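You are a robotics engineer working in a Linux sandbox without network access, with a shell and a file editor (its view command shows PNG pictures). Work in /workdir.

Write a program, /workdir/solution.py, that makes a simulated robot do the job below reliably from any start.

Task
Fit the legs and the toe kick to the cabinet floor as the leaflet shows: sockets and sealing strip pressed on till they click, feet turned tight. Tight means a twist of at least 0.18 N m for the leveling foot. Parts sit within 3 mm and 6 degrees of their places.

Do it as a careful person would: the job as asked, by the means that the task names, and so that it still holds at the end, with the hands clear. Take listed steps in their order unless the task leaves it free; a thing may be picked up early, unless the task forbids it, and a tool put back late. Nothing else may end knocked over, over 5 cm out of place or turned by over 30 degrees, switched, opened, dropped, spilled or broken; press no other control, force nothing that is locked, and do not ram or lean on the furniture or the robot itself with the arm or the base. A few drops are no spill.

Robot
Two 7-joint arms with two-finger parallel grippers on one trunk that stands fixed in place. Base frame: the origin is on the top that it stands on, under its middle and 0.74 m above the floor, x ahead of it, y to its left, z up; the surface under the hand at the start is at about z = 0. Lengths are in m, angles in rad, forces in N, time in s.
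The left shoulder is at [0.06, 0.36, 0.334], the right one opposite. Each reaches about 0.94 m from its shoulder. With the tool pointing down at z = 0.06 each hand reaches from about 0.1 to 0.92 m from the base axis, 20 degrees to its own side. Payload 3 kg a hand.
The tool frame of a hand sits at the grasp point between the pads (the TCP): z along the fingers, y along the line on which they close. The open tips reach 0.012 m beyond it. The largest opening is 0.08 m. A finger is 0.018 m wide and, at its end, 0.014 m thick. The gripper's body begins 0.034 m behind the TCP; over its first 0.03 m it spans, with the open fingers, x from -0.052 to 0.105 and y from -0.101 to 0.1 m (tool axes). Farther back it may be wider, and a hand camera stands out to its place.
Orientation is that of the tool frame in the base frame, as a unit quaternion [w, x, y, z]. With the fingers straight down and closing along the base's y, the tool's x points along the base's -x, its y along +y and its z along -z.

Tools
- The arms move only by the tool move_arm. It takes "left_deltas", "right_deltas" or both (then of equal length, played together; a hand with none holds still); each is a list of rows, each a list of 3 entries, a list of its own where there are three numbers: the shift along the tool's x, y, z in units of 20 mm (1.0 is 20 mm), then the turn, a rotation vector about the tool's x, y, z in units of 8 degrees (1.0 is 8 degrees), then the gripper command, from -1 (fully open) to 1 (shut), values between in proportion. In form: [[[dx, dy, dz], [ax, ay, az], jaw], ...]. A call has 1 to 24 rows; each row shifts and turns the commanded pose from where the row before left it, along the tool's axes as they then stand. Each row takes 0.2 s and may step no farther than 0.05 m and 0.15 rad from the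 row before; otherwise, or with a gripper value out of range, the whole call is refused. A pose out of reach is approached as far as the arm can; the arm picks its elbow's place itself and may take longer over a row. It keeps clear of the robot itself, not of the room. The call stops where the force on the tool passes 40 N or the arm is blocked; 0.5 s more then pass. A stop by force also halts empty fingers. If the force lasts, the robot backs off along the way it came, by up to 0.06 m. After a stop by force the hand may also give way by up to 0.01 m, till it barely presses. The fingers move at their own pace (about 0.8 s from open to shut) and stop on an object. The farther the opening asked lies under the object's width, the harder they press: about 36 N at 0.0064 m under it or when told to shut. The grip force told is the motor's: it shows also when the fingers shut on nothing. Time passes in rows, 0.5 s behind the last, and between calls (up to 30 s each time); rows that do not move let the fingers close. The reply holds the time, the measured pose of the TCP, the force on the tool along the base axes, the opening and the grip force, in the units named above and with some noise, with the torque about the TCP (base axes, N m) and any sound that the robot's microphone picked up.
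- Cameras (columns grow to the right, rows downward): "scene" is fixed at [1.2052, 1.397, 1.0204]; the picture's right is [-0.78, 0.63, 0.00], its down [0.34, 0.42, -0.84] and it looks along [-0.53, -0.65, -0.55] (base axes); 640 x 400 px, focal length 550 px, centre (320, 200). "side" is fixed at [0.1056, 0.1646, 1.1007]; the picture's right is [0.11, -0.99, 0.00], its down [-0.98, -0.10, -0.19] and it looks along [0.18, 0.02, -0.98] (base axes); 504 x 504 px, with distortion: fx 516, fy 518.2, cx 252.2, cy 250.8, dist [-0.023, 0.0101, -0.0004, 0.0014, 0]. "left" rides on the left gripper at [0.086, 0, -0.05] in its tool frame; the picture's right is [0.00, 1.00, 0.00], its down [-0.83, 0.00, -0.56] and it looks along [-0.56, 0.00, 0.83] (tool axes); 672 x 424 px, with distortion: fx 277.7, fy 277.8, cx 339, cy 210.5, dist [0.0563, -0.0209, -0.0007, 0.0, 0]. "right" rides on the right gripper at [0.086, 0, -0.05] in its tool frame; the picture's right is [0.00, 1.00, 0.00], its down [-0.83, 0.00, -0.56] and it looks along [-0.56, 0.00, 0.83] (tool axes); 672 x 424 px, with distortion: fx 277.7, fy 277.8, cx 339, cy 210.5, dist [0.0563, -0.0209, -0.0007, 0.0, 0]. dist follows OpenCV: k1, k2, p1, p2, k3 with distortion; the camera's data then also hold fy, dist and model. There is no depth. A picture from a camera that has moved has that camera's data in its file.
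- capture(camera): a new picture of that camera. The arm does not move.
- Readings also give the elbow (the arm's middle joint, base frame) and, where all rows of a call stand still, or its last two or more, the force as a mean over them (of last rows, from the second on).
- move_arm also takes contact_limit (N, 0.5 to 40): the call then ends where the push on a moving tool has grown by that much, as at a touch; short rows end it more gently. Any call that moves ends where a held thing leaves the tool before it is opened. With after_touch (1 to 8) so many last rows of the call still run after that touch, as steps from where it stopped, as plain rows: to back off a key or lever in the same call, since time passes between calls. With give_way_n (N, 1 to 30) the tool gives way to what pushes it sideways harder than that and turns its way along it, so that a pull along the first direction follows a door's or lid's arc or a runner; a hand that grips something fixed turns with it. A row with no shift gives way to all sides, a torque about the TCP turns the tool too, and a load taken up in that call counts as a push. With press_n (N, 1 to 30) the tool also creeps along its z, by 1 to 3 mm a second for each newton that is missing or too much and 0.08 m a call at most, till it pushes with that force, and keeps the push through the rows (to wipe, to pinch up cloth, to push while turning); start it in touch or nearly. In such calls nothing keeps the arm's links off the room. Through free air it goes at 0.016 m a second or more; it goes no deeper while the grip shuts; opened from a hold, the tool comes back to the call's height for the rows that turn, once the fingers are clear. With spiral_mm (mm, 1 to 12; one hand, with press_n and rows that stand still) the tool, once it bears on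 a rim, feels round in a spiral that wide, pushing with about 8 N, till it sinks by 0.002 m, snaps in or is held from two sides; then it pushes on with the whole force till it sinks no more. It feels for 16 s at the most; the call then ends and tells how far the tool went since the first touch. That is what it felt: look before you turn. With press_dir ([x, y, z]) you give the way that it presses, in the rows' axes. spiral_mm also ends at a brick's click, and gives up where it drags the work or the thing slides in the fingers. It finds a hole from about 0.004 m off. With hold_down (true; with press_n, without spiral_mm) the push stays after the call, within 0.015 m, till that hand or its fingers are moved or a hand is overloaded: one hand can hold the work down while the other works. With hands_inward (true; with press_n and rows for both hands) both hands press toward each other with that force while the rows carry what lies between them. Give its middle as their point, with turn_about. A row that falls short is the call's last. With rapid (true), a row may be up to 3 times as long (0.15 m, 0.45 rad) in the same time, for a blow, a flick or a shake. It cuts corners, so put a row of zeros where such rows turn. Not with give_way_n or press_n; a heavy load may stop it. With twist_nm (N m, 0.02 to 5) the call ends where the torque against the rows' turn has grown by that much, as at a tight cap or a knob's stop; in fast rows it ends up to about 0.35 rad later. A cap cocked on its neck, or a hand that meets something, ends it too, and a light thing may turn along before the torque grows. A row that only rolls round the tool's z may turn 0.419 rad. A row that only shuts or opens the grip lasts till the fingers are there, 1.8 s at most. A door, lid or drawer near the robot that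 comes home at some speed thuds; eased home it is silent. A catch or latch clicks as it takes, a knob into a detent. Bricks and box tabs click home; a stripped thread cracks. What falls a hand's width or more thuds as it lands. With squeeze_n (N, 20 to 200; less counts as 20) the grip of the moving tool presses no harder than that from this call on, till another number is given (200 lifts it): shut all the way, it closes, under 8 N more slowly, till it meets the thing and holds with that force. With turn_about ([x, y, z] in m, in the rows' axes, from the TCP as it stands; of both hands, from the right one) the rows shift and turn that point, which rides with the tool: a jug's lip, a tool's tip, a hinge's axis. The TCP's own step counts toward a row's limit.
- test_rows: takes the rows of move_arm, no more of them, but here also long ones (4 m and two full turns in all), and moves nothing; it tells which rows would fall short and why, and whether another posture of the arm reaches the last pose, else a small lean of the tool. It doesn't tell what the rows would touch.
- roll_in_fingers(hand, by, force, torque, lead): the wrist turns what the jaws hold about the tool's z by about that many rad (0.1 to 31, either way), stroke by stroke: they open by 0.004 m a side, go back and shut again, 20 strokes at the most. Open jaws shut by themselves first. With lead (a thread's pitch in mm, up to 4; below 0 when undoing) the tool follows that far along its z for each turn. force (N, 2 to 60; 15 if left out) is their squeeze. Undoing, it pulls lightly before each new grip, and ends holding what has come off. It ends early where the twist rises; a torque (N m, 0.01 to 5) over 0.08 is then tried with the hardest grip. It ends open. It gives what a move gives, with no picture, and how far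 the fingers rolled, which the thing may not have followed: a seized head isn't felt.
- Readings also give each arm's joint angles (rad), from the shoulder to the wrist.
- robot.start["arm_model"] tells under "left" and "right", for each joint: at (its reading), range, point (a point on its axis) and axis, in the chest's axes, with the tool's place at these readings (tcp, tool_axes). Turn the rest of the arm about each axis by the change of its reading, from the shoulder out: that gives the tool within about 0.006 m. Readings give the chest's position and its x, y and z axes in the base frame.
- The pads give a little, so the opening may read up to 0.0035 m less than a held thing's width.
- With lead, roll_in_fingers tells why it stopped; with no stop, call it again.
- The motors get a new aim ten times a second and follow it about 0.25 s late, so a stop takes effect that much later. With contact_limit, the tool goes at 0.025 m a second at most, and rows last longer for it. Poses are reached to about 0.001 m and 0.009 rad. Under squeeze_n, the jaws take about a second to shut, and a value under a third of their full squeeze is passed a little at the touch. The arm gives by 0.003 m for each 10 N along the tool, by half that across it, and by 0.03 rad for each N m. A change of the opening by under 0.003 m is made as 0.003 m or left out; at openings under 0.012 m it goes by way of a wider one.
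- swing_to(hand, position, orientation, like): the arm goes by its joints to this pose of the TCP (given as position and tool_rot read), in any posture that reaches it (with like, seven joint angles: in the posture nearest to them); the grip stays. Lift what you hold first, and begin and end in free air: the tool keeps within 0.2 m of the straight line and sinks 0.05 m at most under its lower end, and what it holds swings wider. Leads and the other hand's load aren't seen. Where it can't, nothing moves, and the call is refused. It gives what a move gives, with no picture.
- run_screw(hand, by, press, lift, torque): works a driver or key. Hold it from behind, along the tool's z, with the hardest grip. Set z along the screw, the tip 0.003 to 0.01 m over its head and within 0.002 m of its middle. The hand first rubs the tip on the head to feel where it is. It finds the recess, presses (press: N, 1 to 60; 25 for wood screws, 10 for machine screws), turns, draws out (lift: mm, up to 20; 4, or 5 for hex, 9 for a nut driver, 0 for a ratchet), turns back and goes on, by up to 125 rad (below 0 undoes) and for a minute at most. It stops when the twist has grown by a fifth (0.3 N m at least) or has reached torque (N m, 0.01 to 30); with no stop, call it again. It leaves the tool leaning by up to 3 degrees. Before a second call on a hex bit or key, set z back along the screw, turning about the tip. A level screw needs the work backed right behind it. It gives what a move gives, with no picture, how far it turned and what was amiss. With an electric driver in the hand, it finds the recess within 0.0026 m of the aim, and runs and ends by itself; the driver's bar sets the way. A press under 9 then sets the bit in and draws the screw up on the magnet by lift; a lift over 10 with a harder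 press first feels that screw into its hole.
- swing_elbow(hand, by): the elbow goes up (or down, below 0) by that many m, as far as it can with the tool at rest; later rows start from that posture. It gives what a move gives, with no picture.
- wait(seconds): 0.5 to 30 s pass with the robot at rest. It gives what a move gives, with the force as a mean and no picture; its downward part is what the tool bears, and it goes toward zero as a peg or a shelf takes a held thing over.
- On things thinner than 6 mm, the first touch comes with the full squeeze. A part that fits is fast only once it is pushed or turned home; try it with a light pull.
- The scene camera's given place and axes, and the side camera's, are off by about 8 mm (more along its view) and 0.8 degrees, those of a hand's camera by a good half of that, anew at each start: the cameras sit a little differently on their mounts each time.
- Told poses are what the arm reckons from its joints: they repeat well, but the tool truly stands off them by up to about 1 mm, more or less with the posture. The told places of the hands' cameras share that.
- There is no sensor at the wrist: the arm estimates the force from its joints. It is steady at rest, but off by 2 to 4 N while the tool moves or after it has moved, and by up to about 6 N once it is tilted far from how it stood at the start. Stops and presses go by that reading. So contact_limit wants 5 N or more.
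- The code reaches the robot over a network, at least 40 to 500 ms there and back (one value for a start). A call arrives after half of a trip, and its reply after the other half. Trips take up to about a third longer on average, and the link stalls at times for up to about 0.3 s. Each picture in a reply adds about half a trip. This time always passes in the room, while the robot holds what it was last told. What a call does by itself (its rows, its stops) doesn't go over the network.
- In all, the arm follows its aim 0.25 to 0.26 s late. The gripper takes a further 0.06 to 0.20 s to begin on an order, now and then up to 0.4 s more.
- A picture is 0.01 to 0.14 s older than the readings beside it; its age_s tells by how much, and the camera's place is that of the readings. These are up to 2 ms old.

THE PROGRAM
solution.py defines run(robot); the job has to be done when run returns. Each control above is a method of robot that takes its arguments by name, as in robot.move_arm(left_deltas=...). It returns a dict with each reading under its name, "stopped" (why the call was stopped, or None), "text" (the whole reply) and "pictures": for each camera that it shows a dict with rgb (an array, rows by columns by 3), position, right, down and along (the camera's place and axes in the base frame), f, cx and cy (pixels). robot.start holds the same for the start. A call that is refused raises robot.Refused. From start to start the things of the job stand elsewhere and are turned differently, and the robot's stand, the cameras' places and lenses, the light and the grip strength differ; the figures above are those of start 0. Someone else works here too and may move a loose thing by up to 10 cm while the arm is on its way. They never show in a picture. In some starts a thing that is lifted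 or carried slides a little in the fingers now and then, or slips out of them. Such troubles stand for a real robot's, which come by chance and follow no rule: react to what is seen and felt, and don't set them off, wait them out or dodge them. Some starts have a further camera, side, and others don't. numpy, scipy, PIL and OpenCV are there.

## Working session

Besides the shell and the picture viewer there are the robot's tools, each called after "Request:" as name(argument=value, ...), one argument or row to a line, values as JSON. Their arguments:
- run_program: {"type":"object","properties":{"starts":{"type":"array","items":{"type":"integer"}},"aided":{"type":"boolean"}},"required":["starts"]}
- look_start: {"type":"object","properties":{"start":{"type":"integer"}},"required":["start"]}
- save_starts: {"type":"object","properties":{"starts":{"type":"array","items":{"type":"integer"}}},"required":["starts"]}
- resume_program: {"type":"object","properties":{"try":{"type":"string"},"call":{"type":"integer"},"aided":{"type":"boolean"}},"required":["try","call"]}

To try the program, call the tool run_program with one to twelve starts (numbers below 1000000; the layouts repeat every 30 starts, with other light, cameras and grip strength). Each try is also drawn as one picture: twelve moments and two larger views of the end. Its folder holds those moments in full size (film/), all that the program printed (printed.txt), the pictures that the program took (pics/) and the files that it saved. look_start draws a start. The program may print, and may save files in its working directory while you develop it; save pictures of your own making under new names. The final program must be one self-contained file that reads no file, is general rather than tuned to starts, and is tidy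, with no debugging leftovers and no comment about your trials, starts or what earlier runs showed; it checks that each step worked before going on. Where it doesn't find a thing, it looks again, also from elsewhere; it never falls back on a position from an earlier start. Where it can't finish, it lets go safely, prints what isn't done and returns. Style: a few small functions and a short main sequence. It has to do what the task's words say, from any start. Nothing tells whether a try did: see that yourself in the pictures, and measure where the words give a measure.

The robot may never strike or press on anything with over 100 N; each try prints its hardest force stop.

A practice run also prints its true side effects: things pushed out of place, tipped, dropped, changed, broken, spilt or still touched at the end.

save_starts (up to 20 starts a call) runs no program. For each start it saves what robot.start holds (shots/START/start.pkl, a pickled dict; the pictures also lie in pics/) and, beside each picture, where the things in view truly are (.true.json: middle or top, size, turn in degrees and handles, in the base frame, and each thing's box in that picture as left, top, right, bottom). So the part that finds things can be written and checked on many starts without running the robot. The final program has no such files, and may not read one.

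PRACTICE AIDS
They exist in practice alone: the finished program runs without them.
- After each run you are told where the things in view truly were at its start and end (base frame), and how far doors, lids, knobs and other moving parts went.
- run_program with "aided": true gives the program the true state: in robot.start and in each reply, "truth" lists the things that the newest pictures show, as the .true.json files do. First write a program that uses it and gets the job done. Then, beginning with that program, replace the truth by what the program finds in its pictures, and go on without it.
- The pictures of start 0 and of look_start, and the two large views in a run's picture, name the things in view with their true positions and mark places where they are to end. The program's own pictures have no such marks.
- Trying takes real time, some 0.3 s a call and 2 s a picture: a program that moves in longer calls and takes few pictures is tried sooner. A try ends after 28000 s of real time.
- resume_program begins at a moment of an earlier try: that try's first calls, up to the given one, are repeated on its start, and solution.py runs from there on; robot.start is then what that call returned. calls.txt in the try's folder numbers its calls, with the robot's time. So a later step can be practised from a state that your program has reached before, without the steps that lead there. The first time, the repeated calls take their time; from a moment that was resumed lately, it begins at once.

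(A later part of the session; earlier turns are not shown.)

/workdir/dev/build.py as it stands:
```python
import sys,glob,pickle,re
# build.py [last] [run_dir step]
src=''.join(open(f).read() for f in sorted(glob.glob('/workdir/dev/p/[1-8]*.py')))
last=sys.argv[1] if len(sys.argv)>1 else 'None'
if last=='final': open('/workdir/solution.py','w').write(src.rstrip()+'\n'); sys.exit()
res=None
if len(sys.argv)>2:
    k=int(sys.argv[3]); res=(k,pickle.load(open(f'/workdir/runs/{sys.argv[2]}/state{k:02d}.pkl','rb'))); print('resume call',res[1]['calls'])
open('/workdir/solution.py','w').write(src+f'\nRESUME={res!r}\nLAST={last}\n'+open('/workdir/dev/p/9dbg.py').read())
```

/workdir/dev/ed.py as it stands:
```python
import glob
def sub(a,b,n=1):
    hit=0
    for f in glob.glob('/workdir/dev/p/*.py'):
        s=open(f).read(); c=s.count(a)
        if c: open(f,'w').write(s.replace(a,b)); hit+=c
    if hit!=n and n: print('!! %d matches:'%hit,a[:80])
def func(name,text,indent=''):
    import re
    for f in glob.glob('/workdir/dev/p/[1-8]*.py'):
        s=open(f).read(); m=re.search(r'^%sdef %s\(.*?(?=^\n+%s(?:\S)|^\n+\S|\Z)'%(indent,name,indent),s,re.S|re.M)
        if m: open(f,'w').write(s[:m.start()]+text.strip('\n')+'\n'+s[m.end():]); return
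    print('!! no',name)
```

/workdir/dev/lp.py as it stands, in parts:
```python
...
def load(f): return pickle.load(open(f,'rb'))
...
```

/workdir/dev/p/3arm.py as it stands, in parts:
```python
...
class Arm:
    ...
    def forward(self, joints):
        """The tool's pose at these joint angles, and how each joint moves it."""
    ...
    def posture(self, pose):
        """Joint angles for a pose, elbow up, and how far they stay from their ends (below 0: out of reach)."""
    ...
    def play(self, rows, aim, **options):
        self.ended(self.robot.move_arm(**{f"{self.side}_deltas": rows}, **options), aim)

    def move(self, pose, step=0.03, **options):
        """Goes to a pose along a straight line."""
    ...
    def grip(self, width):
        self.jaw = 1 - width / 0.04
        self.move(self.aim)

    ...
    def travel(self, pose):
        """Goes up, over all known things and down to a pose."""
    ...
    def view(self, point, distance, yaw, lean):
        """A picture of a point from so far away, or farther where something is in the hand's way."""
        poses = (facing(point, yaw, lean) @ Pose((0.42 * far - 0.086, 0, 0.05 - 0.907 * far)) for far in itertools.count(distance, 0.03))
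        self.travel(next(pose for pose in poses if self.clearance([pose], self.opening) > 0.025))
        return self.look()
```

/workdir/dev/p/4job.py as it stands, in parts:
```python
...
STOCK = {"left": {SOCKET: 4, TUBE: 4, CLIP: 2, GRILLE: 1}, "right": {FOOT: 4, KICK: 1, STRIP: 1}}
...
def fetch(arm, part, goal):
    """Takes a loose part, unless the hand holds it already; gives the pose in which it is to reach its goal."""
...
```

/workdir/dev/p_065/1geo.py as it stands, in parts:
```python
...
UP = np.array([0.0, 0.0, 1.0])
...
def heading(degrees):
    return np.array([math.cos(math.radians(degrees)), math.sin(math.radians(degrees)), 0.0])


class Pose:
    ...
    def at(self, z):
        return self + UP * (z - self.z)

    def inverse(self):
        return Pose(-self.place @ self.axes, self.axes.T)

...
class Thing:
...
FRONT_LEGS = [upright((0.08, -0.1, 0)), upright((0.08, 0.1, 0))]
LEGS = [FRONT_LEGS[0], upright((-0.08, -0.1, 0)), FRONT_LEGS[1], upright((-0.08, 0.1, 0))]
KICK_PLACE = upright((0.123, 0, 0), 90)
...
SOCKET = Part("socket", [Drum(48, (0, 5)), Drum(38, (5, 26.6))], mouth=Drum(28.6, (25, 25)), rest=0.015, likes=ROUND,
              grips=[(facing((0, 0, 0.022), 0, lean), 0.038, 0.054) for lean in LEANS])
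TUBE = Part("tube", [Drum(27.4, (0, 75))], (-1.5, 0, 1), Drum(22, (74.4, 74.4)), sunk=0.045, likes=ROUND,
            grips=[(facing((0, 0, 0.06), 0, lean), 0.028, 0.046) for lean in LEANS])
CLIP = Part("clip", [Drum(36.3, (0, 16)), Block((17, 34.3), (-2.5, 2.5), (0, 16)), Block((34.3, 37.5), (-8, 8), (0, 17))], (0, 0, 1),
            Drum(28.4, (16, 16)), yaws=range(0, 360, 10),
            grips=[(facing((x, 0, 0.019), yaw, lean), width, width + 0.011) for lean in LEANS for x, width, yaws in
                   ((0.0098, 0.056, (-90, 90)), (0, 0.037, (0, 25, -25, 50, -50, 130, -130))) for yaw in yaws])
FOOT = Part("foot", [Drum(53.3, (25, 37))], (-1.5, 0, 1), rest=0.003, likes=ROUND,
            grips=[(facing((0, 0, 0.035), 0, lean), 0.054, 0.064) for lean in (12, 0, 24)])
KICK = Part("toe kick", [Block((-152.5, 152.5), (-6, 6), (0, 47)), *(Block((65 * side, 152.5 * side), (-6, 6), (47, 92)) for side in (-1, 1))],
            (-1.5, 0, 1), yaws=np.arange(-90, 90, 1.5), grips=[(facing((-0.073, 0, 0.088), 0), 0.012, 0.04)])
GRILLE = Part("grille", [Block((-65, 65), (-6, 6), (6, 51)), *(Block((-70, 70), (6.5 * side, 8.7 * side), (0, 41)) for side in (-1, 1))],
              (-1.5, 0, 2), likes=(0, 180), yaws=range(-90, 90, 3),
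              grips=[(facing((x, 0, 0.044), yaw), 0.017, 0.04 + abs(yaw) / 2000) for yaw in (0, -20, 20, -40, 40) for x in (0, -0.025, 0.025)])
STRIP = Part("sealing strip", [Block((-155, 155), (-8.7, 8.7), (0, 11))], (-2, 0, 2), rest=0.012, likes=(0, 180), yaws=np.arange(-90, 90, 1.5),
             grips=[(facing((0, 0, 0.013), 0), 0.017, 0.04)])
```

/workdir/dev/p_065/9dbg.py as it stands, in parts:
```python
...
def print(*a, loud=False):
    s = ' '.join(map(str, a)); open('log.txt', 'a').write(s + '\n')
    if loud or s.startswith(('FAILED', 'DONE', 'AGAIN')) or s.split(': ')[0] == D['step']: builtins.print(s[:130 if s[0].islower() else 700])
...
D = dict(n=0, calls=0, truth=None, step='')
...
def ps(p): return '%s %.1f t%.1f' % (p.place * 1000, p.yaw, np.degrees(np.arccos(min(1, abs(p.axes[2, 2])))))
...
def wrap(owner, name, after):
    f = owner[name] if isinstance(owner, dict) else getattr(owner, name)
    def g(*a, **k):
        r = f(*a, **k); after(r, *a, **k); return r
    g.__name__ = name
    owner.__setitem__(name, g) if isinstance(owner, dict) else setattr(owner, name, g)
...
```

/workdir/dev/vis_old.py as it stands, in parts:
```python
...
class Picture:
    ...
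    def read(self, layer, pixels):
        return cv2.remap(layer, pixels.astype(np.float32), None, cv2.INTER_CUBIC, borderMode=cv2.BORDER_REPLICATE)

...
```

```bash
cd /workdir/dev; cat > exp1.py <<'E'

import os, random
_steps = steps
def drop(arm, part, k):
    rnd = random.Random(str(arm.floor.place) + str(k))
    leg = arm.floor @ rnd.choice(LEGS)
    goal = {KICK: arm.floor @ KICK_PLACE, GRILLE: arm.floor @ KICK_PLACE + UP * 0.041, STRIP: arm.floor @ KICK_PLACE + UP * 0.084, CLIP: arm.floor @ FRONT_LEGS[0] + UP * 0.03, FOOT: leg + UP * 0.07}.get(part, leg)
    goal = fetch(arm, part, goal); tool = goal @ arm.grasp.inverse()
    z = {KICK: 0.24, GRILLE: 0.18, STRIP: 0.16}.get(part, 0.16)
    if rnd.random() < 0.25: z = arm.aim.z + rnd.uniform(0.01, 0.06); arm.move(arm.aim.at(z)); way = UP * 0.02
    else:
        arm.move(arm.aim.at(z)); f = rnd.uniform(0.1, 0.85); j = [arm.posture(p.at(z))[0] for p in (arm.aim, tool)]
        mid = j[0] * (1 - f) + j[1] * f; arm.travel(arm.forward(mid)[0].at(z))
        way = tool.at(z).place - arm.aim.place; way = way / np.linalg.norm(way) * rnd.uniform(0.0, 0.04)
    rows = [[(way @ arm.aim.axes / 0.02).tolist(), [0, 0, 0], arm.jaw if i < 0 else -1] for i in range(3)]
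    print('DROP', part.name, ps(arm.pose @ arm.grasp), way * 1000)
    arm.held = None; arm.jaw = -1
    with contextlib.suppress(Trouble): arm.play(rows, None)
    arm.move(arm.aim.at(max(arm.aim.z, 0.16)))
    STOCK[arm.side][part] -= 1
def gaze(arm):
    arm.grip(0.08)
    for y in (0.58, 0.38, 0.18, -0.02) if arm.side == 'left' else (0.25, 0.05, -0.15):
        for x, yaw, lean in ((0.27, 0, 25), (0.45, 0, 15), (0.36, 70, 25), (0.36, -60, 25)):
            with contextlib.suppress(Trouble): arm.view((x, y, 0), 0.34, yaw, lean)
    print('GAZED', D['n'])
def steps(L, R):
    builtins.print(os.getcwd())
    key = round(float(L.robot.start['left_position'][0]), 3)
    if key in SPIRAL:
        rnd = random.Random(key); old = Thing.__init__
        def init(self, *a, **k):
            old(self, *a, **k); self.nudges = itertools.cycle([heading(rnd.uniform(0, 360)) * rnd.uniform(0.0015, 0.0035), 0])
        Thing.__init__ = init
        S = _steps(L, R); return S[:12] + [s for s in S[12:] if s[0] is set_foot]
    return [(size_up, R), (size_up, L), *((drop, L, p, i) for i, p in enumerate((SOCKET, TUBE, CLIP, SOCKET, TUBE, CLIP, GRILLE))), *((drop, R, p, i) for i, p in enumerate((FOOT, FOOT, STRIP, KICK))), (gaze, L), (gaze, R)]
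wrap(Arm, 'feel', lambda r, arm: print('    feel', ps(arm.pose), arm.reply['stopped']))
E
python3 - <<'E'
import pickle,glob
for s in range(20):
    try: h=pickle.load(open(f'/workdir/shots/{s}/start.pkl','rb')); print(s,h['left_position'])
    except Exception as e: print(s,'none')
E
```

```text
0 [0.4284, 0.5512, 0.2677]
1 [0.3665, 0.5431, 0.2805]
2 [0.3456, 0.4242, 0.2969]
3 [0.3321, 0.4767, 0.2947]
4 [0.3971, 0.5416, 0.2675]
5 [0.4246, 0.5206, 0.2761]
6 [0.4298, 0.5165, 0.344]
7 [0.4541, 0.4951, 0.2546]
8 [0.4627, 0.4869, 0.3026]
9 [0.3295, 0.4523, 0.3465]
10 [0.3381, 0.52, 0.3255]
11 [0.35, 0.4556, 0.3376]
12 [0.3231, 0.4505, 0.3199]
13 [0.3853, 0.5743, 0.3164]
14 [0.3731, 0.558, 0.2515]
15 [0.4205, 0.4929, 0.3508]
16 [0.4399, 0.5083, 0.3347]
17 [0.4497, 0.4958, 0.246]
18 [0.363, 0.5188, 0.3284]
19 [0.3831, 0.4929, 0.2409]
```

```bash
cd /workdir/dev; python3 build.py None; cat exp1.py >> ../solution.py; echo "SPIRAL=(0.332,0.454,0.42,0.421,0.35,0.45)" >> ../solution.py; python3 -c "import ast;ast.parse(open('/workdir/solution.py').read())"
```

```text
(no output)
```

Request:
run_program(
  starts=[3,7,15,41,1,4,5,6,9,10,13,19],
  aided=true,
)

```text
start 3: the program ran to its end; ended at 198 s after 93 calls; force stops 0; side effects: none; picture: runs/066_start3/film.png
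truly, at the start (base frame, m): leg tube middle [0.26, 0.54, 0.038], turned 0.0 degrees; leg tube middle [0.325, 0.54, 0.038], turned 0.0 degrees; leg tube middle [0.39, 0.54, 0.038], turned 0.0 degrees; leg tube middle [0.455, 0.54, 0.038], turned 0.0 degrees; toe kick clip middle [0.169, 0.543, 0.012], turned -76.0 degrees; toe kick clip middle [0.361, 0.602, 0.012], turned -90.0 degrees; toe kick middle [0.38, -0.146, 0.046], turned -180.0 degrees; vent grille middle [0.564, 0.597, 0.025], turned 6.0 degrees; leg socket middle [0.26, 0.46, 0.023], turned 0.0 degrees; leveling foot middle [0.255, -0.06, 0.022], turned 0.0 degrees; leg socket middle [0.325, 0.46, 0.023], turned 0.0 degrees; leveling foot middle [0.332, -0.06, 0.022], turned 0.0 degrees; leg socket middle [0.39, 0.46, 0.023], turned 0.0 degrees; leveling foot middle [0.409, -0.06, 0.022], turned 0.0 degrees; leg socket middle [0.455, 0.46, 0.023], turned 0.0 degrees; leveling foot middle [0.486, -0.06, 0.022], turned 0.0 degrees
truly, at the end (base frame, m): leg tube middle [0.26, 0.54, 0.038], turned 0.0 degrees; leg tube middle [0.325, 0.54, 0.038], turned 0.0 degrees; leg tube middle [0.39, 0.54, 0.038], turned 0.0 degrees; leg tube middle [0.455, 0.54, 0.038], turned 0.0 degrees; toe kick clip middle [0.169, 0.543, 0.012], turned -76.0 degrees; toe kick clip middle [0.361, 0.602, 0.012], turned -90.0 degrees; toe kick middle [0.38, -0.146, 0.046], turned -180.0 degrees; vent grille middle [0.564, 0.597, 0.025], turned 6.0 degrees; leg socket middle [0.26, 0.46, 0.023], turned 0.0 degrees; leveling foot middle [0.255, -0.06, 0.022], turned 0.0 degrees; leg socket middle [0.325, 0.46, 0.023], turned 0.0 degrees; leveling foot middle [0.332, -0.06, 0.022], turned 0.0 degrees; leg socket middle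 [0.39, 0.46, 0.023], turned 0.0 degrees; leveling foot middle [0.409, -0.06, 0.022], turned 0.0 degrees; leg socket middle [0.454, 0.461, 0.023], turned 0.0 degrees; leveling foot middle [0.486, -0.06, 0.022], turned 0.0 degrees
/workdir/runs/066_start3
FAILED  ok = attempt((L, R), step, *args)
              ~~~~~~~^^^^^^^^^^^^^^^^^^^^^
  File "solution.py", line 822, in attempt
    step(arm, *details)
    ~~~~^^^^^^^^^^^^^^^
  File "solution.py", line 632, in fit_socket
    goal, tool = insert(arm, fetch(arm, SOCKET, hole.pose), hole, 0.012)
                 ~~~~~~^^^^^^^^^^^^^^^^^^^^^^^^^^^^^^^^^^^^^^^^^^^^^^^^^
  File "solution.py", line 624, in insert
    return goal + arm.aim.at(tool.z).place - tool.place, arm.aim.at(tool.z)
           ~~~~~~~~~~~~~~~~~~~~~~~~~~~~~~~~^~~~~~~~~~~~
TypeError: unsupported operand type(s) for -: 'Pose' and 'float'

FAILED 2 fit_socket

start 7: the program ran to its end; ended at 194 s after 94 calls; force stops 0; side effects: none; picture: runs/066_start7/film.png
truly, at the start (base frame, m): leg tube middle [0.26, 0.54, 0.038], turned 0.0 degrees; leg tube middle [0.325, 0.54, 0.038], turned 0.0 degrees; leg tube middle [0.39, 0.54, 0.038], turned 0.0 degrees; leg tube middle [0.455, 0.54, 0.038], turned 0.0 degrees; toe kick clip middle [0.261, 0.595, 0.012], turned -93.0 degrees; toe kick clip middle [0.448, 0.616, 0.012], turned -109.0 degrees; toe kick middle [0.38, -0.146, 0.046], turned -180.0 degrees; vent grille middle [0.619, 0.537, 0.025], turned 13.0 degrees; leg socket middle [0.26, 0.46, 0.023], turned 0.0 degrees; leveling foot middle [0.255, -0.06, 0.022], turned 0.0 degrees; leg socket middle [0.325, 0.46, 0.023], turned 0.0 degrees; leveling foot middle [0.332, -0.06, 0.022], turned 0.0 degrees; leg socket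 middle [0.39, 0.46, 0.023], turned 0.0 degrees; leveling foot middle [0.409, -0.06, 0.022], turned 0.0 degrees; leg socket middle [0.455, 0.46, 0.023], turned 0.0 degrees; leveling foot middle [0.486, -0.06, 0.022], turned 0.0 degrees
truly, at the end (base frame, m): leg tube middle [0.26, 0.54, 0.038], turned 0.0 degrees; leg tube middle [0.325, 0.54, 0.038], turned 0.0 degrees; leg tube middle [0.39, 0.54, 0.038], turned 0.0 degrees; leg tube middle [0.455, 0.54, 0.038], turned 0.0 degrees; toe kick clip middle [0.261, 0.595, 0.012], turned -93.0 degrees; toe kick clip middle [0.448, 0.616, 0.012], turned -109.0 degrees; toe kick middle [0.38, -0.146, 0.046], turned -180.0 degrees; vent grille middle [0.619, 0.537, 0.025], turned 13.0 degrees; leg socket middle [0.26, 0.46, 0.023], turned 0.0 degrees; leveling foot middle [0.255, -0.06, 0.022], turned 0.0 degrees; leg socket middle [0.325, 0.46, 0.023], turned 0.0 degrees; leveling foot middle [0.332, -0.06, 0.022], turned 0.0 degrees; leg socket middle [0.39, 0.46, 0.023], turned 0.0 degrees; leveling foot middle [0.409, -0.06, 0.022], turned 0.0 degrees; leg socket middle [0.455, 0.46, 0.023], turned 0.0 degrees; leveling foot middle [0.486, -0.06, 0.022], turned 0.0 degrees
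/workdir/runs/066_start7
FAILED  ok = attempt((L, R), step, *args)
              ~~~~~~~^^^^^^^^^^^^^^^^^^^^^
  File "solution.py", line 822, in attempt
    step(arm, *details)
    ~~~~^^^^^^^^^^^^^^^
  File "solution.py", line 632, in fit_socket
    goal, tool = insert(arm, fetch(arm, SOCKET, hole.pose), hole, 0.012)
                 ~~~~~~^^^^^^^^^^^^^^^^^^^^^^^^^^^^^^^^^^^^^^^^^^^^^^^^^
  File "solution.py", line 624, in insert
    return goal + arm.aim.at(tool.z).place - tool.place, arm.aim.at(tool.z)
           ~~~~~~~~~~~~~~~~~~~~~~~~~~~~~~~~^~~~~~~~~~~~
TypeError: unsupported operand type(s) for -: 'Pose' and 'float'

FAILED 2 fit_socket

start 15: the program ran to its end; ended at 239 s after 117 calls; force stops 0; side effects: none; picture: runs/066_start15/film.png
truly, at the start (base frame, m): leg tube middle [0.26, 0.54, 0.038], turned 0.0 degrees; leg tube middle [0.325, 0.54, 0.038], turned 0.0 degrees; leg tube middle [0.39, 0.54, 0.038], turned 0.0 degrees; leg tube middle [0.455, 0.54, 0.038], turned 0.0 degrees; toe kick clip middle [0.316, 0.599, 0.012], turned -75.0 degrees; toe kick clip middle [0.398, 0.605, 0.012], turned -79.0 degrees; toe kick middle [0.38, -0.146, 0.046], turned -180.0 degrees; vent grille middle [0.56, 0.57, 0.025], turned 29.0 degrees; leg socket middle [0.26, 0.46, 0.023], turned 0.0 degrees; leveling foot middle [0.255, -0.06, 0.022], turned 0.0 degrees; leg socket middle [0.325, 0.46, 0.023], turned 0.0 degrees; leveling foot middle [0.332, -0.06, 0.022], turned 0.0 degrees; leg socket middle [0.39, 0.46, 0.023], turned 0.0 degrees; leveling foot middle [0.409, -0.06, 0.022], turned 0.0 degrees; leg socket middle [0.455, 0.46, 0.023], turned 0.0 degrees; leveling foot middle [0.486, -0.06, 0.022], turned 0.0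 degrees
truly, at the end (base frame, m): leg tube middle [0.26, 0.54, 0.038], turned 0.0 degrees; leg tube middle [0.325, 0.54, 0.038], turned 0.0 degrees; leg tube middle [0.39, 0.54, 0.038], turned 0.0 degrees; leg tube middle [0.455, 0.54, 0.038], turned 0.0 degrees; toe kick clip middle [0.316, 0.599, 0.012], turned -75.0 degrees; toe kick clip middle [0.398, 0.605, 0.012], turned -79.0 degrees; toe kick middle [0.38, -0.146, 0.046], turned -180.0 degrees; vent grille middle [0.56, 0.57, 0.025], turned 29.0 degrees; leg socket middle [0.26, 0.46, 0.023], turned 0.0 degrees; leveling foot middle [0.255, -0.06, 0.022], turned 0.0 degrees; leg socket middle [0.325, 0.46, 0.023], turned 0.0 degrees; leveling foot middle [0.332, -0.06, 0.022], turned 0.0 degrees; leg socket middle [0.39, 0.461, 0.023], turned 0.0 degrees; leveling foot middle [0.409, -0.06, 0.022], turned 0.0 degrees; leg socket middle [0.423, 0.095, 0.026], turned -135.0 degrees; leveling foot middle [0.486, -0.06, 0.022], turned 0.0 degrees
/workdir/runs/066_start15
FAILED  ok = attempt((L, R), step, *args)
              ~~~~~~~^^^^^^^^^^^^^^^^^^^^^
  File "solution.py", line 822, in attempt
    step(arm, *details)
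    ~~~~^^^^^^^^^^^^^^^
  File "solution.py", line 632, in fit_socket
    goal, tool = insert(arm, fetch(arm, SOCKET, hole.pose), hole, 0.012)
                 ~~~~~~^^^^^^^^^^^^^^^^^^^^^^^^^^^^^^^^^^^^^^^^^^^^^^^^^
  File "solution.py", line 624, in insert
    return goal + arm.aim.at(tool.z).place - tool.place, arm.aim.at(tool.z)
           ~~~~~~~~~~~~~~~~~~~~~~~~~~~~~~~~^~~~~~~~~~~~
TypeError: unsupported operand type(s) for -: 'Pose' and 'float'

FAILED 3 fit_socket

start 41: the program ran to its end; ended at 464 s after 249 calls; force stops 0; side effects: plinth clip0 on the floor; picture: runs/066_start41/film.png
truly, at the start (base frame, m): leg tube middle [0.26, 0.54, 0.038], turned 0.0 degrees; leg tube middle [0.325, 0.54, 0.038], turned 0.0 degrees; leg tube middle [0.39, 0.54, 0.038], turned 0.0 degrees; leg tube middle [0.455, 0.54, 0.038], turned 0.0 degrees; toe kick clip middle [0.307, 0.627, 0.012], turned -102.0 degrees; toe kick clip middle [0.5, 0.6, 0.012], turned -62.0 degrees; toe kick middle [0.38, -0.146, 0.046], turned -180.0 degrees; vent grille middle [0.617, 0.571, 0.025], turned -27.0 degrees; leg socket middle [0.26, 0.46, 0.023], turned 0.0 degrees; leveling foot middle [0.255, -0.06, 0.022], turned 0.0 degrees; leg socket middle [0.325, 0.46, 0.023], turned 0.0 degrees; leveling foot middle [0.332, -0.06, 0.022], turned 0.0 degrees; leg socket middle [0.39, 0.46, 0.023], turned 0.0 degrees; leveling foot middle [0.409, -0.06, 0.022], turned 0.0 degrees; leg socket middle [0.455, 0.46, 0.023], turned 0.0 degrees; leveling foot middle [0.486, -0.06, 0.022], turned 0.0 degrees
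truly, at the end (base frame, m): leg tube middle [0.26, 0.54, 0.038], turned 0.0 degrees; leg tube middle [0.325, 0.54, 0.038], turned 0.0 degrees; leg tube middle [0.382, 0.512, 0.029], turned -2.0 degrees; leg tube middle [0.425, 0.219, 0.032], turned 45.0 degrees; toe kick clip middle [0.332, 0.959, -0.724], turned -139.0 degrees; toe kick clip middle [0.516, 0.287, 0.012], turned -92.0 degrees; toe kick middle [0.386, -0.064, 0.041], turned -164.0 degrees; vent grille middle [0.558, 0.236, 0.023], turned -98.0 degrees; leg socket middle [0.26, 0.46, 0.023], turned 0.0 degrees; leveling foot middle [0.255, -0.06, 0.022], turned 1.0 degrees; leg socket middle [0.325, 0.46, 0.023], turned 0.0 degrees; leveling foot middle [0.331, -0.059, 0.022], turned -3.0 degrees; leg socket middle [0.446, 0.378, 0.02], turned -106.0 degrees; leveling foot middle [0.425, 0.095, 0.037], turned -41.0 degrees; leg socket middle [0.514, 0.166, 0.023], turned 127.0 degrees; leveling foot middle [0.517, 0.012, 0.019], turned 123.0 degrees
/workdir/runs/066_start41
DONE real 950

start 1: the program ran to its end; ended at 563 s after 221 calls; force stops 0; side effects: none; picture: runs/066_start1/film.png
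truly, at the start (base frame, m): leg tube middle [0.26, 0.54, 0.038], turned 0.0 degrees; leg tube middle [0.325, 0.54, 0.038], turned 0.0 degrees; leg tube middle [0.39, 0.54, 0.038], turned 0.0 degrees; leg tube middle [0.455, 0.54, 0.038], turned 0.0 degrees; toe kick clip middle [0.269, 0.615, 0.012], turned -70.0 degrees; toe kick clip middle [0.42, 0.607, 0.012], turned -112.0 degrees; toe kick middle [0.38, -0.146, 0.046], turned -180.0 degrees; vent grille middle [0.568, 0.604, 0.025], turned 26.0 degrees; leg socket middle [0.26, 0.46, 0.023], turned 0.0 degrees; leveling foot middle [0.255, -0.06, 0.022], turned 0.0 degrees; leg socket middle [0.325, 0.46, 0.023], turned 0.0 degrees; leveling foot middle [0.332, -0.06, 0.022], turned 0.0 degrees; leg socket middle [0.39, 0.46, 0.023], turned 0.0 degrees; leveling foot middle [0.409, -0.06, 0.022], turned 0.0 degrees; leg socket middle [0.455, 0.46, 0.023], turned 0.0 degrees; leveling foot middle [0.486, -0.06, 0.022], turned 0.0 degrees
truly, at the end (base frame, m): leg tube middle [0.26, 0.54, 0.038], turned 0.0 degrees; leg tube middle [0.325, 0.54, 0.038], turned 0.0 degrees; leg tube middle [0.321, 0.662, 0.014], turned -12.0 degrees; leg tube middle [0.385, 0.157, 0.032], turned -77.0 degrees; toe kick clip middle [0.269, 0.615, 0.012], turned -70.0 degrees; toe kick clip middle [0.494, 0.244, 0.028], turned -96.0 degrees; toe kick middle [0.38, -0.146, 0.046], turned -180.0 degrees; vent grille middle [0.568, 0.604, 0.025], turned 26.0 degrees; leg socket middle [0.26, 0.46, 0.023], turned 0.0 degrees; leveling foot middle [0.255, -0.06, 0.022], turned 0.0 degrees; leg socket middle [0.325, 0.46, 0.023], turned 0.0 degrees; leveling foot middle [0.332, -0.06, 0.022], turned 0.0 degrees; leg socket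 middle [0.424, 0.398, 0.02], turned -66.0 degrees; leveling foot middle [0.409, -0.06, 0.022], turned 0.0 degrees; leg socket middle [0.504, 0.168, 0.033], turned -166.0 degrees; leveling foot middle [0.486, -0.06, 0.022], turned 0.0 degrees
/workdir/runs/066_start1
drop: the left arm stopped: stopped in row 5 (left hand): the force on the tool changed by as much as was asked; the commanded pos
drop: the left arm stopped: stopped in row 5 (left hand): the force on the tool changed by as much as was asked; the commanded pos
drop: the left arm stopped: stopped in row 5 (left hand): the force on the tool changed by as much as was asked; the commanded pos
drop: the left arm stopped: stopped in row 5 (left hand): the force on the tool changed by as much as was asked; the commanded pos
drop: the left arm stopped: stopped in row 5 (left hand): the force on the tool changed by as much as was asked; the commanded pos
drop: the left arm stopped: stopped in row 5 (left hand): the force on the tool changed by as much as was asked; the commanded pos
drop: the left arm stopped: stopped in row 5 (left hand): the force on the tool changed by as much as was asked; the commanded pos
FAILED 7 drop

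start 4: the program ran to its end; ended at 577 s after 271 calls; force stops 0; side effects: none; picture: runs/066_start4/film.png
truly, at the start (base frame, m): leg tube middle [0.26, 0.54, 0.038], turned 0.0 degrees; leg tube middle [0.325, 0.54, 0.038], turned 0.0 degrees; leg tube middle [0.39, 0.54, 0.038], turned 0.0 degrees; leg tube middle [0.455, 0.54, 0.038], turned 0.0 degrees; toe kick clip middle [0.295, 0.623, 0.012], turned -106.0 degrees; toe kick clip middle [0.378, 0.613, 0.012], turned -86.0 degrees; toe kick middle [0.38, -0.146, 0.046], turned -180.0 degrees; vent grille middle [0.553, 0.575, 0.025], turned -21.0 degrees; leg socket middle [0.26, 0.46, 0.023], turned 0.0 degrees; leveling foot middle [0.255, -0.06, 0.022], turned 0.0 degrees; leg socket middle [0.325, 0.46, 0.023], turned 0.0 degrees; leveling foot middle [0.332, -0.06, 0.022], turned 0.0 degrees; leg socket middle [0.39, 0.46, 0.023], turned 0.0 degrees; leveling foot middle [0.409, -0.06, 0.022], turned 0.0 degrees; leg socket middle [0.455, 0.46, 0.023], turned 0.0 degrees; leveling foot middle [0.486, -0.06, 0.022], turned 0.0 degrees
truly, at the end (base frame, m): leg tube middle [0.26, 0.54, 0.038], turned 0.0 degrees; leg tube middle [0.325, 0.54, 0.038], turned 0.0 degrees; leg tube middle [0.39, 0.54, 0.038], turned -2.0 degrees; leg tube middle [0.417, 0.203, 0.032], turned 44.0 degrees; toe kick clip middle [0.464, 0.523, 0.027], turned -103.0 degrees; toe kick clip middle [0.485, 0.309, 0.03], turned -90.0 degrees; toe kick middle [0.463, -0.051, 0.036], turned -109.0 degrees; vent grille middle [0.463, 0.248, 0.027], turned -53.0 degrees; leg socket middle [0.26, 0.46, 0.023], turned 0.0 degrees; leveling foot middle [0.255, -0.06, 0.022], turned 0.0 degrees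; leg socket middle [0.325, 0.46, 0.023], turned 0.0 degrees; leveling foot middle [0.333, -0.061, 0.022], turned -6.0 degrees; leg socket middle [0.396, 0.373, 0.02], turned -100.0 degrees; leveling foot middle [0.435, 0.016, 0.019], turned 81.0 degrees; leg socket middle [0.516, 0.279, 0.02], turned -52.0 degrees; leveling foot middle [0.486, 0.018, 0.018], turned -78.0 degrees
/workdir/runs/066_start4
drop: the fingers did not close on the clip
DONE real 1077

start 5: the program ran to its end; ended at 476 s after 252 calls; force stops 0; side effects: none; picture: runs/066_start5/film.png
truly, at the start (base frame, m): leg tube middle [0.26, 0.54, 0.038], turned 0.0 degrees; leg tube middle [0.325, 0.54, 0.038], turned 0.0 degrees; leg tube middle [0.39, 0.54, 0.038], turned 0.0 degrees; leg tube middle [0.455, 0.54, 0.038], turned 0.0 degrees; toe kick clip middle [0.213, 0.595, 0.012], turned -84.0 degrees; toe kick clip middle [0.373, 0.612, 0.012], turned -122.0 degrees; toe kick middle [0.38, -0.146, 0.046], turned -180.0 degrees; vent grille middle [0.534, 0.635, 0.025], turned -3.0 degrees; leg socket middle [0.26, 0.46, 0.023], turned 0.0 degrees; leveling foot middle [0.255, -0.06, 0.022], turned 0.0 degrees; leg socket middle [0.325, 0.46, 0.023], turned 0.0 degrees; leveling foot middle [0.332, -0.06, 0.022], turned 0.0 degrees; leg socket middle [0.39, 0.46, 0.023], turned 0.0 degrees; leveling foot middle [0.409, -0.06, 0.022], turned 0.0 degrees; leg socket middle [0.455, 0.46, 0.023], turned 0.0 degrees; leveling foot middle [0.486, -0.06, 0.022], turned 0.0 degrees
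truly, at the end (base frame, m): leg tube middle [0.26, 0.54, 0.038], turned 0.0 degrees; leg tube middle [0.325, 0.54, 0.038], turned 0.0 degrees; leg tube middle [0.389, 0.539, 0.038], turned -3.0 degrees; leg tube middle [0.502, 0.266, 0.014], turned 0.0 degrees; toe kick clip middle [0.381, 0.419, 0.026], turned -129.0 degrees; toe kick clip middle [0.559, 0.429, 0.019], turned 167.0 degrees; toe kick middle [0.418, -0.065, 0.066], turned -161.0 degrees; vent grille middle [0.54, 0.311, 0.018], turned -90.0 degrees; leg socket middle [0.26, 0.46, 0.023], turned 0.0 degrees; leveling foot middle [0.255, -0.06, 0.022], turned 0.0 degrees; leg socket middle [0.325, 0.46, 0.023], turned 0.0 degrees; leveling foot middle [0.332, -0.06, 0.022], turned 0.0 degrees; leg socket middle [0.396, 0.373, 0.02], turned 73.0 degrees; leveling foot middle [0.448, 0.176, 0.037], turned 36.0 degrees; leg socket middle [0.525, 0.17, 0.02], turned 149.0 degrees; leveling foot middle [0.421, 0.015, 0.019], turned 2.0 degrees
/workdir/runs/066_start5
DONE real 1009

start 6: the program ran to its end; ended at 520 s after 268 calls; force stops 0; side effects: none; picture: runs/066_start6/film.png
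truly, at the start (base frame, m): leg tube middle [0.26, 0.54, 0.038], turned 0.0 degrees; leg tube middle [0.325, 0.54, 0.038], turned 0.0 degrees; leg tube middle [0.39, 0.54, 0.038], turned 0.0 degrees; leg tube middle [0.455, 0.54, 0.038], turned 0.0 degrees; toe kick clip middle [0.312, 0.606, 0.012], turned -75.0 degrees; toe kick clip middle [0.435, 0.607, 0.012], turned -101.0 degrees; toe kick middle [0.38, -0.146, 0.046], turned -180.0 degrees; vent grille middle [0.624, 0.579, 0.025], turned -29.0 degrees; leg socket middle [0.26, 0.46, 0.023], turned 0.0 degrees; leveling foot middle [0.255, -0.06, 0.022], turned 0.0 degrees; leg socket middle [0.325, 0.46, 0.023], turned 0.0 degrees; leveling foot middle [0.332, -0.06, 0.022], turned 0.0 degrees; leg socket middle [0.39, 0.46, 0.023], turned 0.0 degrees; leveling foot middle [0.409, -0.06, 0.022], turned 0.0 degrees; leg socket middle [0.455, 0.46, 0.023], turned 0.0 degrees; leveling foot middle [0.486, -0.06, 0.022], turned 0.0 degrees
truly, at the end (base frame, m): leg tube middle [0.26, 0.54, 0.038], turned 0.0 degrees; leg tube middle [0.325, 0.54, 0.038], turned 0.0 degrees; leg tube middle [0.391, 0.552, 0.04], turned -10.0 degrees; leg tube middle [0.451, 0.148, 0.032], turned -27.0 degrees; toe kick clip middle [0.312, 0.606, 0.012], turned -75.0 degrees; toe kick clip middle [0.524, 0.236, 0.012], turned -48.0 degrees; toe kick middle [0.356, -0.03, 0.046], turned -148.0 degrees; vent grille middle [0.519, 0.24, 0.025], turned -58.0 degrees; leg socket middle [0.26, 0.46, 0.023], turned 0.0 degrees; leveling foot middle [0.255, -0.061, 0.022], turned 0.0 degrees; leg socket middle [0.325, 0.46, 0.023], turned 0.0 degrees; leveling foot middle [0.332, -0.06, 0.022], turned 20.0 degrees; leg socket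 middle [0.425, 0.476, 0.035], turned 37.0 degrees; leveling foot middle [0.522, 0.033, 0.019], turned -161.0 degrees; leg socket middle [0.507, 0.162, 0.02], turned -156.0 degrees; leveling foot middle [0.494, -0.056, 0.039], turned 78.0 degrees
/workdir/runs/066_start6
drop: the left arm stopped: stopped in row 6 (left hand): the force on the tool changed by as much as was asked; the commanded pos
DONE real 1060

start 9: the program ran to its end; ended at 490 s after 257 calls; force stops 0; side effects: none; picture: runs/066_start9/film.png
truly, at the start (base frame, m): leg tube middle [0.26, 0.54, 0.038], turned 0.0 degrees; leg tube middle [0.325, 0.54, 0.038], turned 0.0 degrees; leg tube middle [0.39, 0.54, 0.038], turned 0.0 degrees; leg tube middle [0.455, 0.54, 0.038], turned 0.0 degrees; toe kick clip middle [0.259, 0.616, 0.012], turned -72.0 degrees; toe kick clip middle [0.34, 0.624, 0.012], turned -91.0 degrees; toe kick middle [0.38, -0.146, 0.046], turned -180.0 degrees; vent grille middle [0.604, 0.516, 0.025], turned -17.0 degrees; leg socket middle [0.26, 0.46, 0.023], turned 0.0 degrees; leveling foot middle [0.255, -0.06, 0.022], turned 0.0 degrees; leg socket middle [0.325, 0.46, 0.023], turned 0.0 degrees; leveling foot middle [0.332, -0.06, 0.022], turned 0.0 degrees; leg socket middle [0.39, 0.46, 0.023], turned 0.0 degrees; leveling foot middle [0.409, -0.06, 0.022], turned 0.0 degrees; leg socket middle [0.455, 0.46, 0.023], turned 0.0 degrees; leveling foot middle [0.486, -0.06, 0.022], turned 0.0 degrees
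truly, at the end (base frame, m): leg tube middle [0.26, 0.54, 0.038], turned 0.0 degrees; leg tube middle [0.325, 0.54, 0.038], turned 0.0 degrees; leg tube middle [0.415, 0.598, 0.023], turned -53.0 degrees; leg tube middle [0.436, 0.234, 0.032], turned 48.0 degrees; toe kick clip middle [0.36, 0.476, 0.027], turned -180.0 degrees; toe kick clip middle [0.461, 0.283, 0.03], turned -13.0 degrees; toe kick middle [0.352, -0.096, 0.028], turned -139.0 degrees; vent grille middle [0.498, 0.276, 0.025], turned -90.0 degrees; leg socket middle [0.26, 0.46, 0.023], turned 0.0 degrees; leveling foot middle [0.255, -0.06, 0.022], turned 0.0 degrees; leg socket middle [0.325, 0.459, 0.023], turned -2.0 degrees; leveling foot middle [0.332, -0.059, 0.022], turned -20.0 degrees; leg socket middle [0.45, 0.399, 0.023], turned 85.0 degrees; leveling foot middle [0.417, 0.079, 0.036], turned -64.0 degrees; leg socket middle [0.504, 0.139, 0.03], turned -127.0 degrees; leveling foot middle [0.426, 0.014, 0.019], turned -135.0 degrees
/workdir/runs/066_start9
DONE real 1003

start 10: the program ran to its end; ended at 1192 s after 403 calls; force stops 0; side effects: none; picture: runs/066_start10/film.png
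truly, at the start (base frame, m): leg tube middle [0.26, 0.54, 0.038], turned 0.0 degrees; leg tube middle [0.325, 0.54, 0.038], turned 0.0 degrees; leg tube middle [0.39, 0.54, 0.038], turned 0.0 degrees; leg tube middle [0.455, 0.54, 0.038], turned 0.0 degrees; toe kick clip middle [0.208, 0.632, 0.012], turned -89.0 degrees; toe kick clip middle [0.394, 0.596, 0.012], turned -92.0 degrees; toe kick middle [0.38, -0.146, 0.046], turned -180.0 degrees; vent grille middle [0.502, 0.611, 0.025], turned -14.0 degrees; leg socket middle [0.26, 0.46, 0.023], turned 0.0 degrees; leveling foot middle [0.255, -0.06, 0.022], turned 0.0 degrees; leg socket middle [0.325, 0.46, 0.023], turned 0.0 degrees; leveling foot middle [0.332, -0.06, 0.022], turned 0.0 degrees; leg socket middle [0.39, 0.46, 0.023], turned 0.0 degrees; leveling foot middle [0.409, -0.06, 0.022], turned 0.0 degrees; leg socket middle [0.455, 0.46, 0.023], turned 0.0 degrees; leveling foot middle [0.486, -0.06, 0.022], turned 0.0 degrees
truly, at the end (base frame, m): leg tube middle [0.26, 0.54, 0.038], turned 0.0 degrees; leg tube middle [0.32, 0.608, 0.022], turned 1.0 degrees; leg tube middle [0.538, 0.201, 0.014], turned -38.0 degrees; leg tube middle [0.502, 0.317, 0.014], turned -180.0 degrees; toe kick clip middle [0.406, 0.494, 0.031], turned 144.0 degrees; toe kick clip middle [0.457, 0.325, 0.03], turned -100.0 degrees; toe kick middle [0.459, -0.15, 0.025], turned -123.0 degrees; vent grille middle [0.534, 0.328, 0.019], turned -90.0 degrees; leg socket middle [0.26, 0.46, 0.023], turned 0.0 degrees; leveling foot middle [0.255, -0.06, 0.022], turned 0.0 degrees; leg socket middle [0.325, 0.458, 0.023], turned -3.0 degrees; leveling foot middle [0.332, -0.06, 0.022], turned 0.0 degrees; leg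 socket middle [0.409, 0.372, 0.02], turned 120.0 degrees; leveling foot middle [0.282, -0.008, 0.018], turned -178.0 degrees; leg socket middle [0.546, 0.132, 0.023], turned -85.0 degrees; leveling foot middle [0.563, -0.1, 0.019], turned 108.0 degrees
/workdir/runs/066_start10
drop: the left arm stopped: stopped (left hand): the held thing left the tool; the commanded pose is now the measured one
DONE real 2202

start 13: the program ran to its end; ended at 568 s after 252 calls; force stops 0; side effects: plinth clip0 on the floor; picture: runs/066_start13/film.png
truly, at the start (base frame, m): leg tube middle [0.26, 0.54, 0.038], turned 0.0 degrees; leg tube middle [0.325, 0.54, 0.038], turned 0.0 degrees; leg tube middle [0.39, 0.54, 0.038], turned 0.0 degrees; leg tube middle [0.455, 0.54, 0.038], turned 0.0 degrees; toe kick clip middle [0.216, 0.631, 0.012], turned -98.0 degrees; toe kick clip middle [0.427, 0.603, 0.012], turned -116.0 degrees; toe kick middle [0.38, -0.146, 0.046], turned -180.0 degrees; vent grille middle [0.58, 0.571, 0.025], turned 26.0 degrees; leg socket middle [0.26, 0.46, 0.023], turned 0.0 degrees; leveling foot middle [0.255, -0.06, 0.022], turned 0.0 degrees; leg socket middle [0.325, 0.46, 0.023], turned 0.0 degrees; leveling foot middle [0.332, -0.06, 0.022], turned 0.0 degrees; leg socket middle [0.39, 0.46, 0.023], turned 0.0 degrees; leveling foot middle [0.409, -0.06, 0.022], turned 0.0 degrees; leg socket middle [0.455, 0.46, 0.023], turned 0.0 degrees; leveling foot middle [0.486, -0.06, 0.022], turned 0.0 degrees
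truly, at the end (base frame, m): leg tube middle [0.26, 0.54, 0.038], turned 0.0 degrees; leg tube middle [0.324, 0.539, 0.038], turned 1.0 degrees; leg tube middle [0.415, 0.549, 0.029], turned 108.0 degrees; leg tube middle [0.487, 0.276, 0.032], turned 47.0 degrees; toe kick clip middle [0.282, 1.265, -0.724], turned -83.0 degrees; toe kick clip middle [0.559, 0.423, 0.012], turned 61.0 degrees; toe kick middle [0.45, -0.111, 0.021], turned -137.0 degrees; vent grille middle [0.556, 0.223, 0.035], turned -97.0 degrees; leg socket middle [0.26, 0.46, 0.023], turned 0.0 degrees; leveling foot middle [0.255, -0.06, 0.022], turned 0.0 degrees; leg socket middle [0.325, 0.46, 0.023], turned 0.0 degrees; leveling foot middle [0.331, -0.059, 0.022], turned -14.0 degrees; leg socket middle [0.426, 0.505, 0.035], turned 102.0 degrees; leveling foot middle [0.472, 0.012, 0.019], turned 175.0 degrees; leg socket middle [0.547, 0.258, 0.02], turned -5.0 degrees; leveling foot middle [0.409, 0.021, 0.018], turned 83.0 degrees
/workdir/runs/066_start13
DONE real 1029

start 19: the program ran to its end; ended at 259 s after 101 calls; force stops 0; side effects: none; picture: runs/066_start19/film.png
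truly, at the start (base frame, m): leg tube middle [0.26, 0.54, 0.038], turned 0.0 degrees; leg tube middle [0.325, 0.54, 0.038], turned 0.0 degrees; leg tube middle [0.39, 0.54, 0.038], turned 0.0 degrees; leg tube middle [0.455, 0.54, 0.038], turned 0.0 degrees; toe kick clip middle [0.16, 0.543, 0.012], turned -68.0 degrees; toe kick clip middle [0.373, 0.595, 0.012], turned -108.0 degrees; toe kick middle [0.38, -0.146, 0.046], turned -180.0 degrees; vent grille middle [0.571, 0.601, 0.025], turned -7.0 degrees; leg socket middle [0.26, 0.46, 0.023], turned 0.0 degrees; leveling foot middle [0.255, -0.06, 0.022], turned 0.0 degrees; leg socket middle [0.325, 0.46, 0.023], turned 0.0 degrees; leveling foot middle [0.332, -0.06, 0.022], turned 0.0 degrees; leg socket middle [0.39, 0.46, 0.023], turned 0.0 degrees; leveling foot middle [0.409, -0.06, 0.022], turned 0.0 degrees; leg socket middle [0.455, 0.46, 0.023], turned 0.0 degrees; leveling foot middle [0.486, -0.06, 0.022], turned 0.0 degrees
truly, at the end (base frame, m): leg tube middle [0.26, 0.54, 0.038], turned 0.0 degrees; leg tube middle [0.325, 0.54, 0.038], turned 0.0 degrees; leg tube middle [0.39, 0.54, 0.038], turned 0.0 degrees; leg tube middle [0.523, 0.269, 0.014], turned -43.0 degrees; toe kick clip middle [0.125, 0.491, 0.012], turned -72.0 degrees; toe kick clip middle [0.373, 0.595, 0.012], turned -108.0 degrees; toe kick middle [0.38, -0.146, 0.046], turned -180.0 degrees; vent grille middle [0.571, 0.601, 0.025], turned -7.0 degrees; leg socket middle [0.26, 0.46, 0.023], turned 0.0 degrees; leveling foot middle [0.255, -0.06, 0.022], turned 0.0 degrees; leg socket middle [0.325, 0.46, 0.023], turned 0.0 degrees; leveling foot middle [0.332, -0.06, 0.022], turned 0.0 degrees; leg socket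 middle [0.39, 0.46, 0.023], turned 0.0 degrees; leveling foot middle [0.409, -0.06, 0.022], turned 0.0 degrees; leg socket middle [0.549, 0.234, 0.027], turned -13.0 degrees; leveling foot middle [0.486, -0.06, 0.022], turned 0.0 degrees
/workdir/runs/066_start19
drop: the fingers did not close on the clip
drop: no clip lies where it can be taken
drop: no clip lies where it can be taken
drop: no clip lies where it can be taken
drop: no clip lies where it can be taken
drop: no clip lies where it can be taken
drop: no clip lies where it can be taken
FAILED 4 drop
```

```bash
cd /workdir/dev; python3 - <<'E'
from ed import *
sub('''        return goal + arm.aim.at(tool.z).place - tool.place, arm.aim.at(tool.z)
    return goal, tool
''','''        tool = arm.aim.at(tool.z)
    return tool @ arm.grasp, tool
''')
E
sed -n '/STEP 4/,$p' ../runs/066_start19/log.txt | cut -c1-220 | head -24; for s in 3 7 15; do sed -n '/STEP 2/,$p' ../runs/066_start$s/log.txt | cut -c1-330 | grep -v "File\|~~\|^  [a-z]" | head -16; done
```

```text
STEP 4 drop call 74 real 506 cpu 78
   pick [150.7 538.9  19. ] 46.7 t30.0 w 0.037 ease 0.43 to 25 ease 1.03
   p24 pick_up clip 0.89 d [ 0.1 -0.   0. ] [ 0.   0.  -0.1] -> [150.9 538.9   0. ] 21.5 t0.0 TRUE [0.16, 0.543, 0.012] y-68.0 t0 z[0.0, 0.023]
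    grip 0.0 23.0
drop: the fingers did not close on the clip
    clip [363.5 598.1   0. ] -18.2 t0.0 TRUE [0.373, 0.595, 0.012] y-108.0 t0 z[0.0, 0.023]
    clip [115.7 487.9   0. ] 18.5 t0.0 TRUE [0.125, 0.491, 0.012] y-72.0 t0 z[0.0, 0.023]
    grille [571.3 600.    0. ] -7.2 t0.0 TRUE [0.571, 0.601, 0.025] y-7.0 t0 z[0.0, 0.051]
    {'socket': 3, 'tube': 3, 'clip': 2, 'grille': 1}
drop: no clip lies where it can be taken
drop: no clip lies where it can be taken
drop: no clip lies where it can be taken
drop: no clip lies where it can be taken
drop: no clip lies where it can be taken
drop: no clip lies where it can be taken
FAILED 4 drop
[437.  569.9 561.8] -60.0 t20.1 0.0477 [-0.391, -0.344, 0.042, 1.866, -0.332, 1.677, -1.422]
[ 300.  -450.4  349.8] 0.1 t0.0 0.08 [-0.353, -1.011, -0.005, 2.831, -0.005, 1.321, -0.356]
STEP 2 fit_socket call 48 real 370 cpu 59
   pick [454.6 458.4  37. ] 135.0 t0.0 w 0.038 ease 1.02 to 172 ease 1.02
   p22 pick_up socket 0.98 d [-0.2  0.1  0. ] [0. 0. 0.] -> [454.4 458.5  15. ] -0.0 t0.0 TRUE [0.455, 0.46, 0.023] y0.0 t0 z[0.003, 0.042]
    grip 37.4 33.1
   p23 held socket 0.82 d [ 0.7 -0.6  0.7] [-0.  0.  0.] -> [387.4  98.9  66.3] 172.1 t0.3 TRUE [0.388, 0.1, 0.073] y37.0 t0 z[0.053, 0.092]
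   p23 offer hole 1.00 d [ 0.3 -0.6  0. ] [ 0.  0. -0.] -> [421.8  94.1  18. ] -0.2 t0.0 
    sink 1.1 off [-0.5  0.2  1.1] f [-2.9  1.9 12.1]
    #67 move_arm ['the left tool went since the first touch: [0.0021, 0.0003, -0.0069]', 'stopped in row 3 (left hand): it sank and bears again, or is held from two sides; the commanded pose is now the measured one']
    feel [421.5  94.9  45.5] 172.1 t0.4 stopped in row 3 (left hand): it sank and bears again, or is held from two sides; the commanded pose is now the measured one
FAILED  ok = attempt((L, R), step, *args)
    step(arm, *details)
    goal, tool = insert(arm, fetch(arm, SOCKET, hole.pose), hole, 0.012)
    return goal + arm.aim.at(tool.z).place - tool.place, arm.aim.at(tool.z)
TypeError: unsupported operand type(s) for -: 'Pose' and 'float'

FAILED 2 fit_socket
STEP 2 fit_socket call 49 real 379 cpu 59
   pick [455.3 459.7  37. ] 142.5 t0.0 w 0.038 ease 1.02 to -165 ease 1.02
   p22 pick_up socket 0.97 d [-0.6  0.5  0. ] [0. 0. 0.] -> [454.8 460.1  15. ] -0.0 t0.0 TRUE [0.455, 0.46, 0.023] y0.0 t0 z[0.003, 0.042]
    grip 37.7 33.8
   p23 held socket 0.82 d [ 0.5 -0.   0.3] [ 0.  0. -0.] -> [388.9  85.7  65.2] -165.1 t0.2 TRUE [0.389, 0.086, 0.072] y53.0 t0 z[0.053, 0.092]
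   p23 offer hole 1.00 d [0.4 0.2 0. ] [0. 0. 0.] -> [423.   94.8  18. ] -0.1 t0.0 
    sink 0.5 off [-0.4 -0.1  0.5] f [-1.9  0.4  8.1]
    #68 move_arm ['the left tool went since the first touch: [0.0008, -0.0022, -0.0071]', 'stopped in row 3 (left hand): it sank and bears again, or is held from two sides; the commanded pose is now the measured one']
    feel [422.2  95.   45. ] -165.1 t0.3 stopped in row 3 (left hand): it sank and bears again, or is held from two sides; the commanded pose is now the measured one
FAILED  ok = attempt((L, R), step, *args)
    step(arm, *details)
    goal, tool = insert(arm, fetch(arm, SOCKET, hole.pose), hole, 0.012)
    return goal + arm.aim.at(tool.z).place - tool.place, arm.aim.at(tool.z)
TypeError: unsupported operand type(s) for -: 'Pose' and 'float'

FAILED 2 fit_socket
STEP 2 fit_socket call 48 real 325 cpu 58
   pick [455.1 459.7  37. ] 142.5 t0.0 w 0.038 ease 1.02 to 7 ease 1.02
   p22 pick_up socket 0.98 d [-0.5  0.4  0. ] [0. 0. 0.] -> [454.6 460.1  15. ] -0.0 t0.0 TRUE [0.455, 0.46, 0.023] y0.0 t0 z[0.003, 0.042]
    grip 38.0 40.6
   p23 held socket 0.90 d [-1.3  0.1  0.8] [-0.   1.2  0. ] -> [456.3  99.7  66. ] 7.5 t1.2 TRUE [0.457, 0.1, 0.073] y-135.0 t0 z[0.053, 0.092]
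   p23 offer hole 1.00 d [-0.4  0.2  0. ] [0. 0. 0.] -> [422.5  95.2  18. ] -0.0 t0.0 
    sink -3.4 off [ 1.  -0.7 -3.4] f [-0.1 -0.1  5.9]
    #70 move_arm ['heard: snap']
    press True off [ 1.1 -0.6  1.6] f [ 3.6 -0.2 -1.6]
STEP 3 fit_socket call 73 real 456 cpu 68
   pick [390.  459.7  37. ] 120.0 t0.0 w 0.038 ease 1.01 to 82 ease 1.01
   p24 pick_up socket 0.95 d [-0.2  0.4  0. ] [0. 0. 0.] -> [389.8 460.1  15. ] -0.0 t0.0 TRUE [0.39, 0.46, 0.023] y0.0 t0 z[0.003, 0.042]
    grip 38.2 40.1
   p25 held socket 0.83 d [-0.3 -0.7  0.3] [0. 0. 0.] -> [266.9 129.   65. ] 82.6 t0.1 TRUE [0.267, 0.129, 0.072] y-37.0 t0 z[0.053, 0.092]
   p25 offer hole 1.00 d [-0.2  0.1  0. ] [0. 0. 0.] -> [262.7  95.1  18. ] -0.0 t0.0 
    sink -0.3 off [-1.3 -0.3 -0.3] f [-5.8 -0.1 12.5]
```

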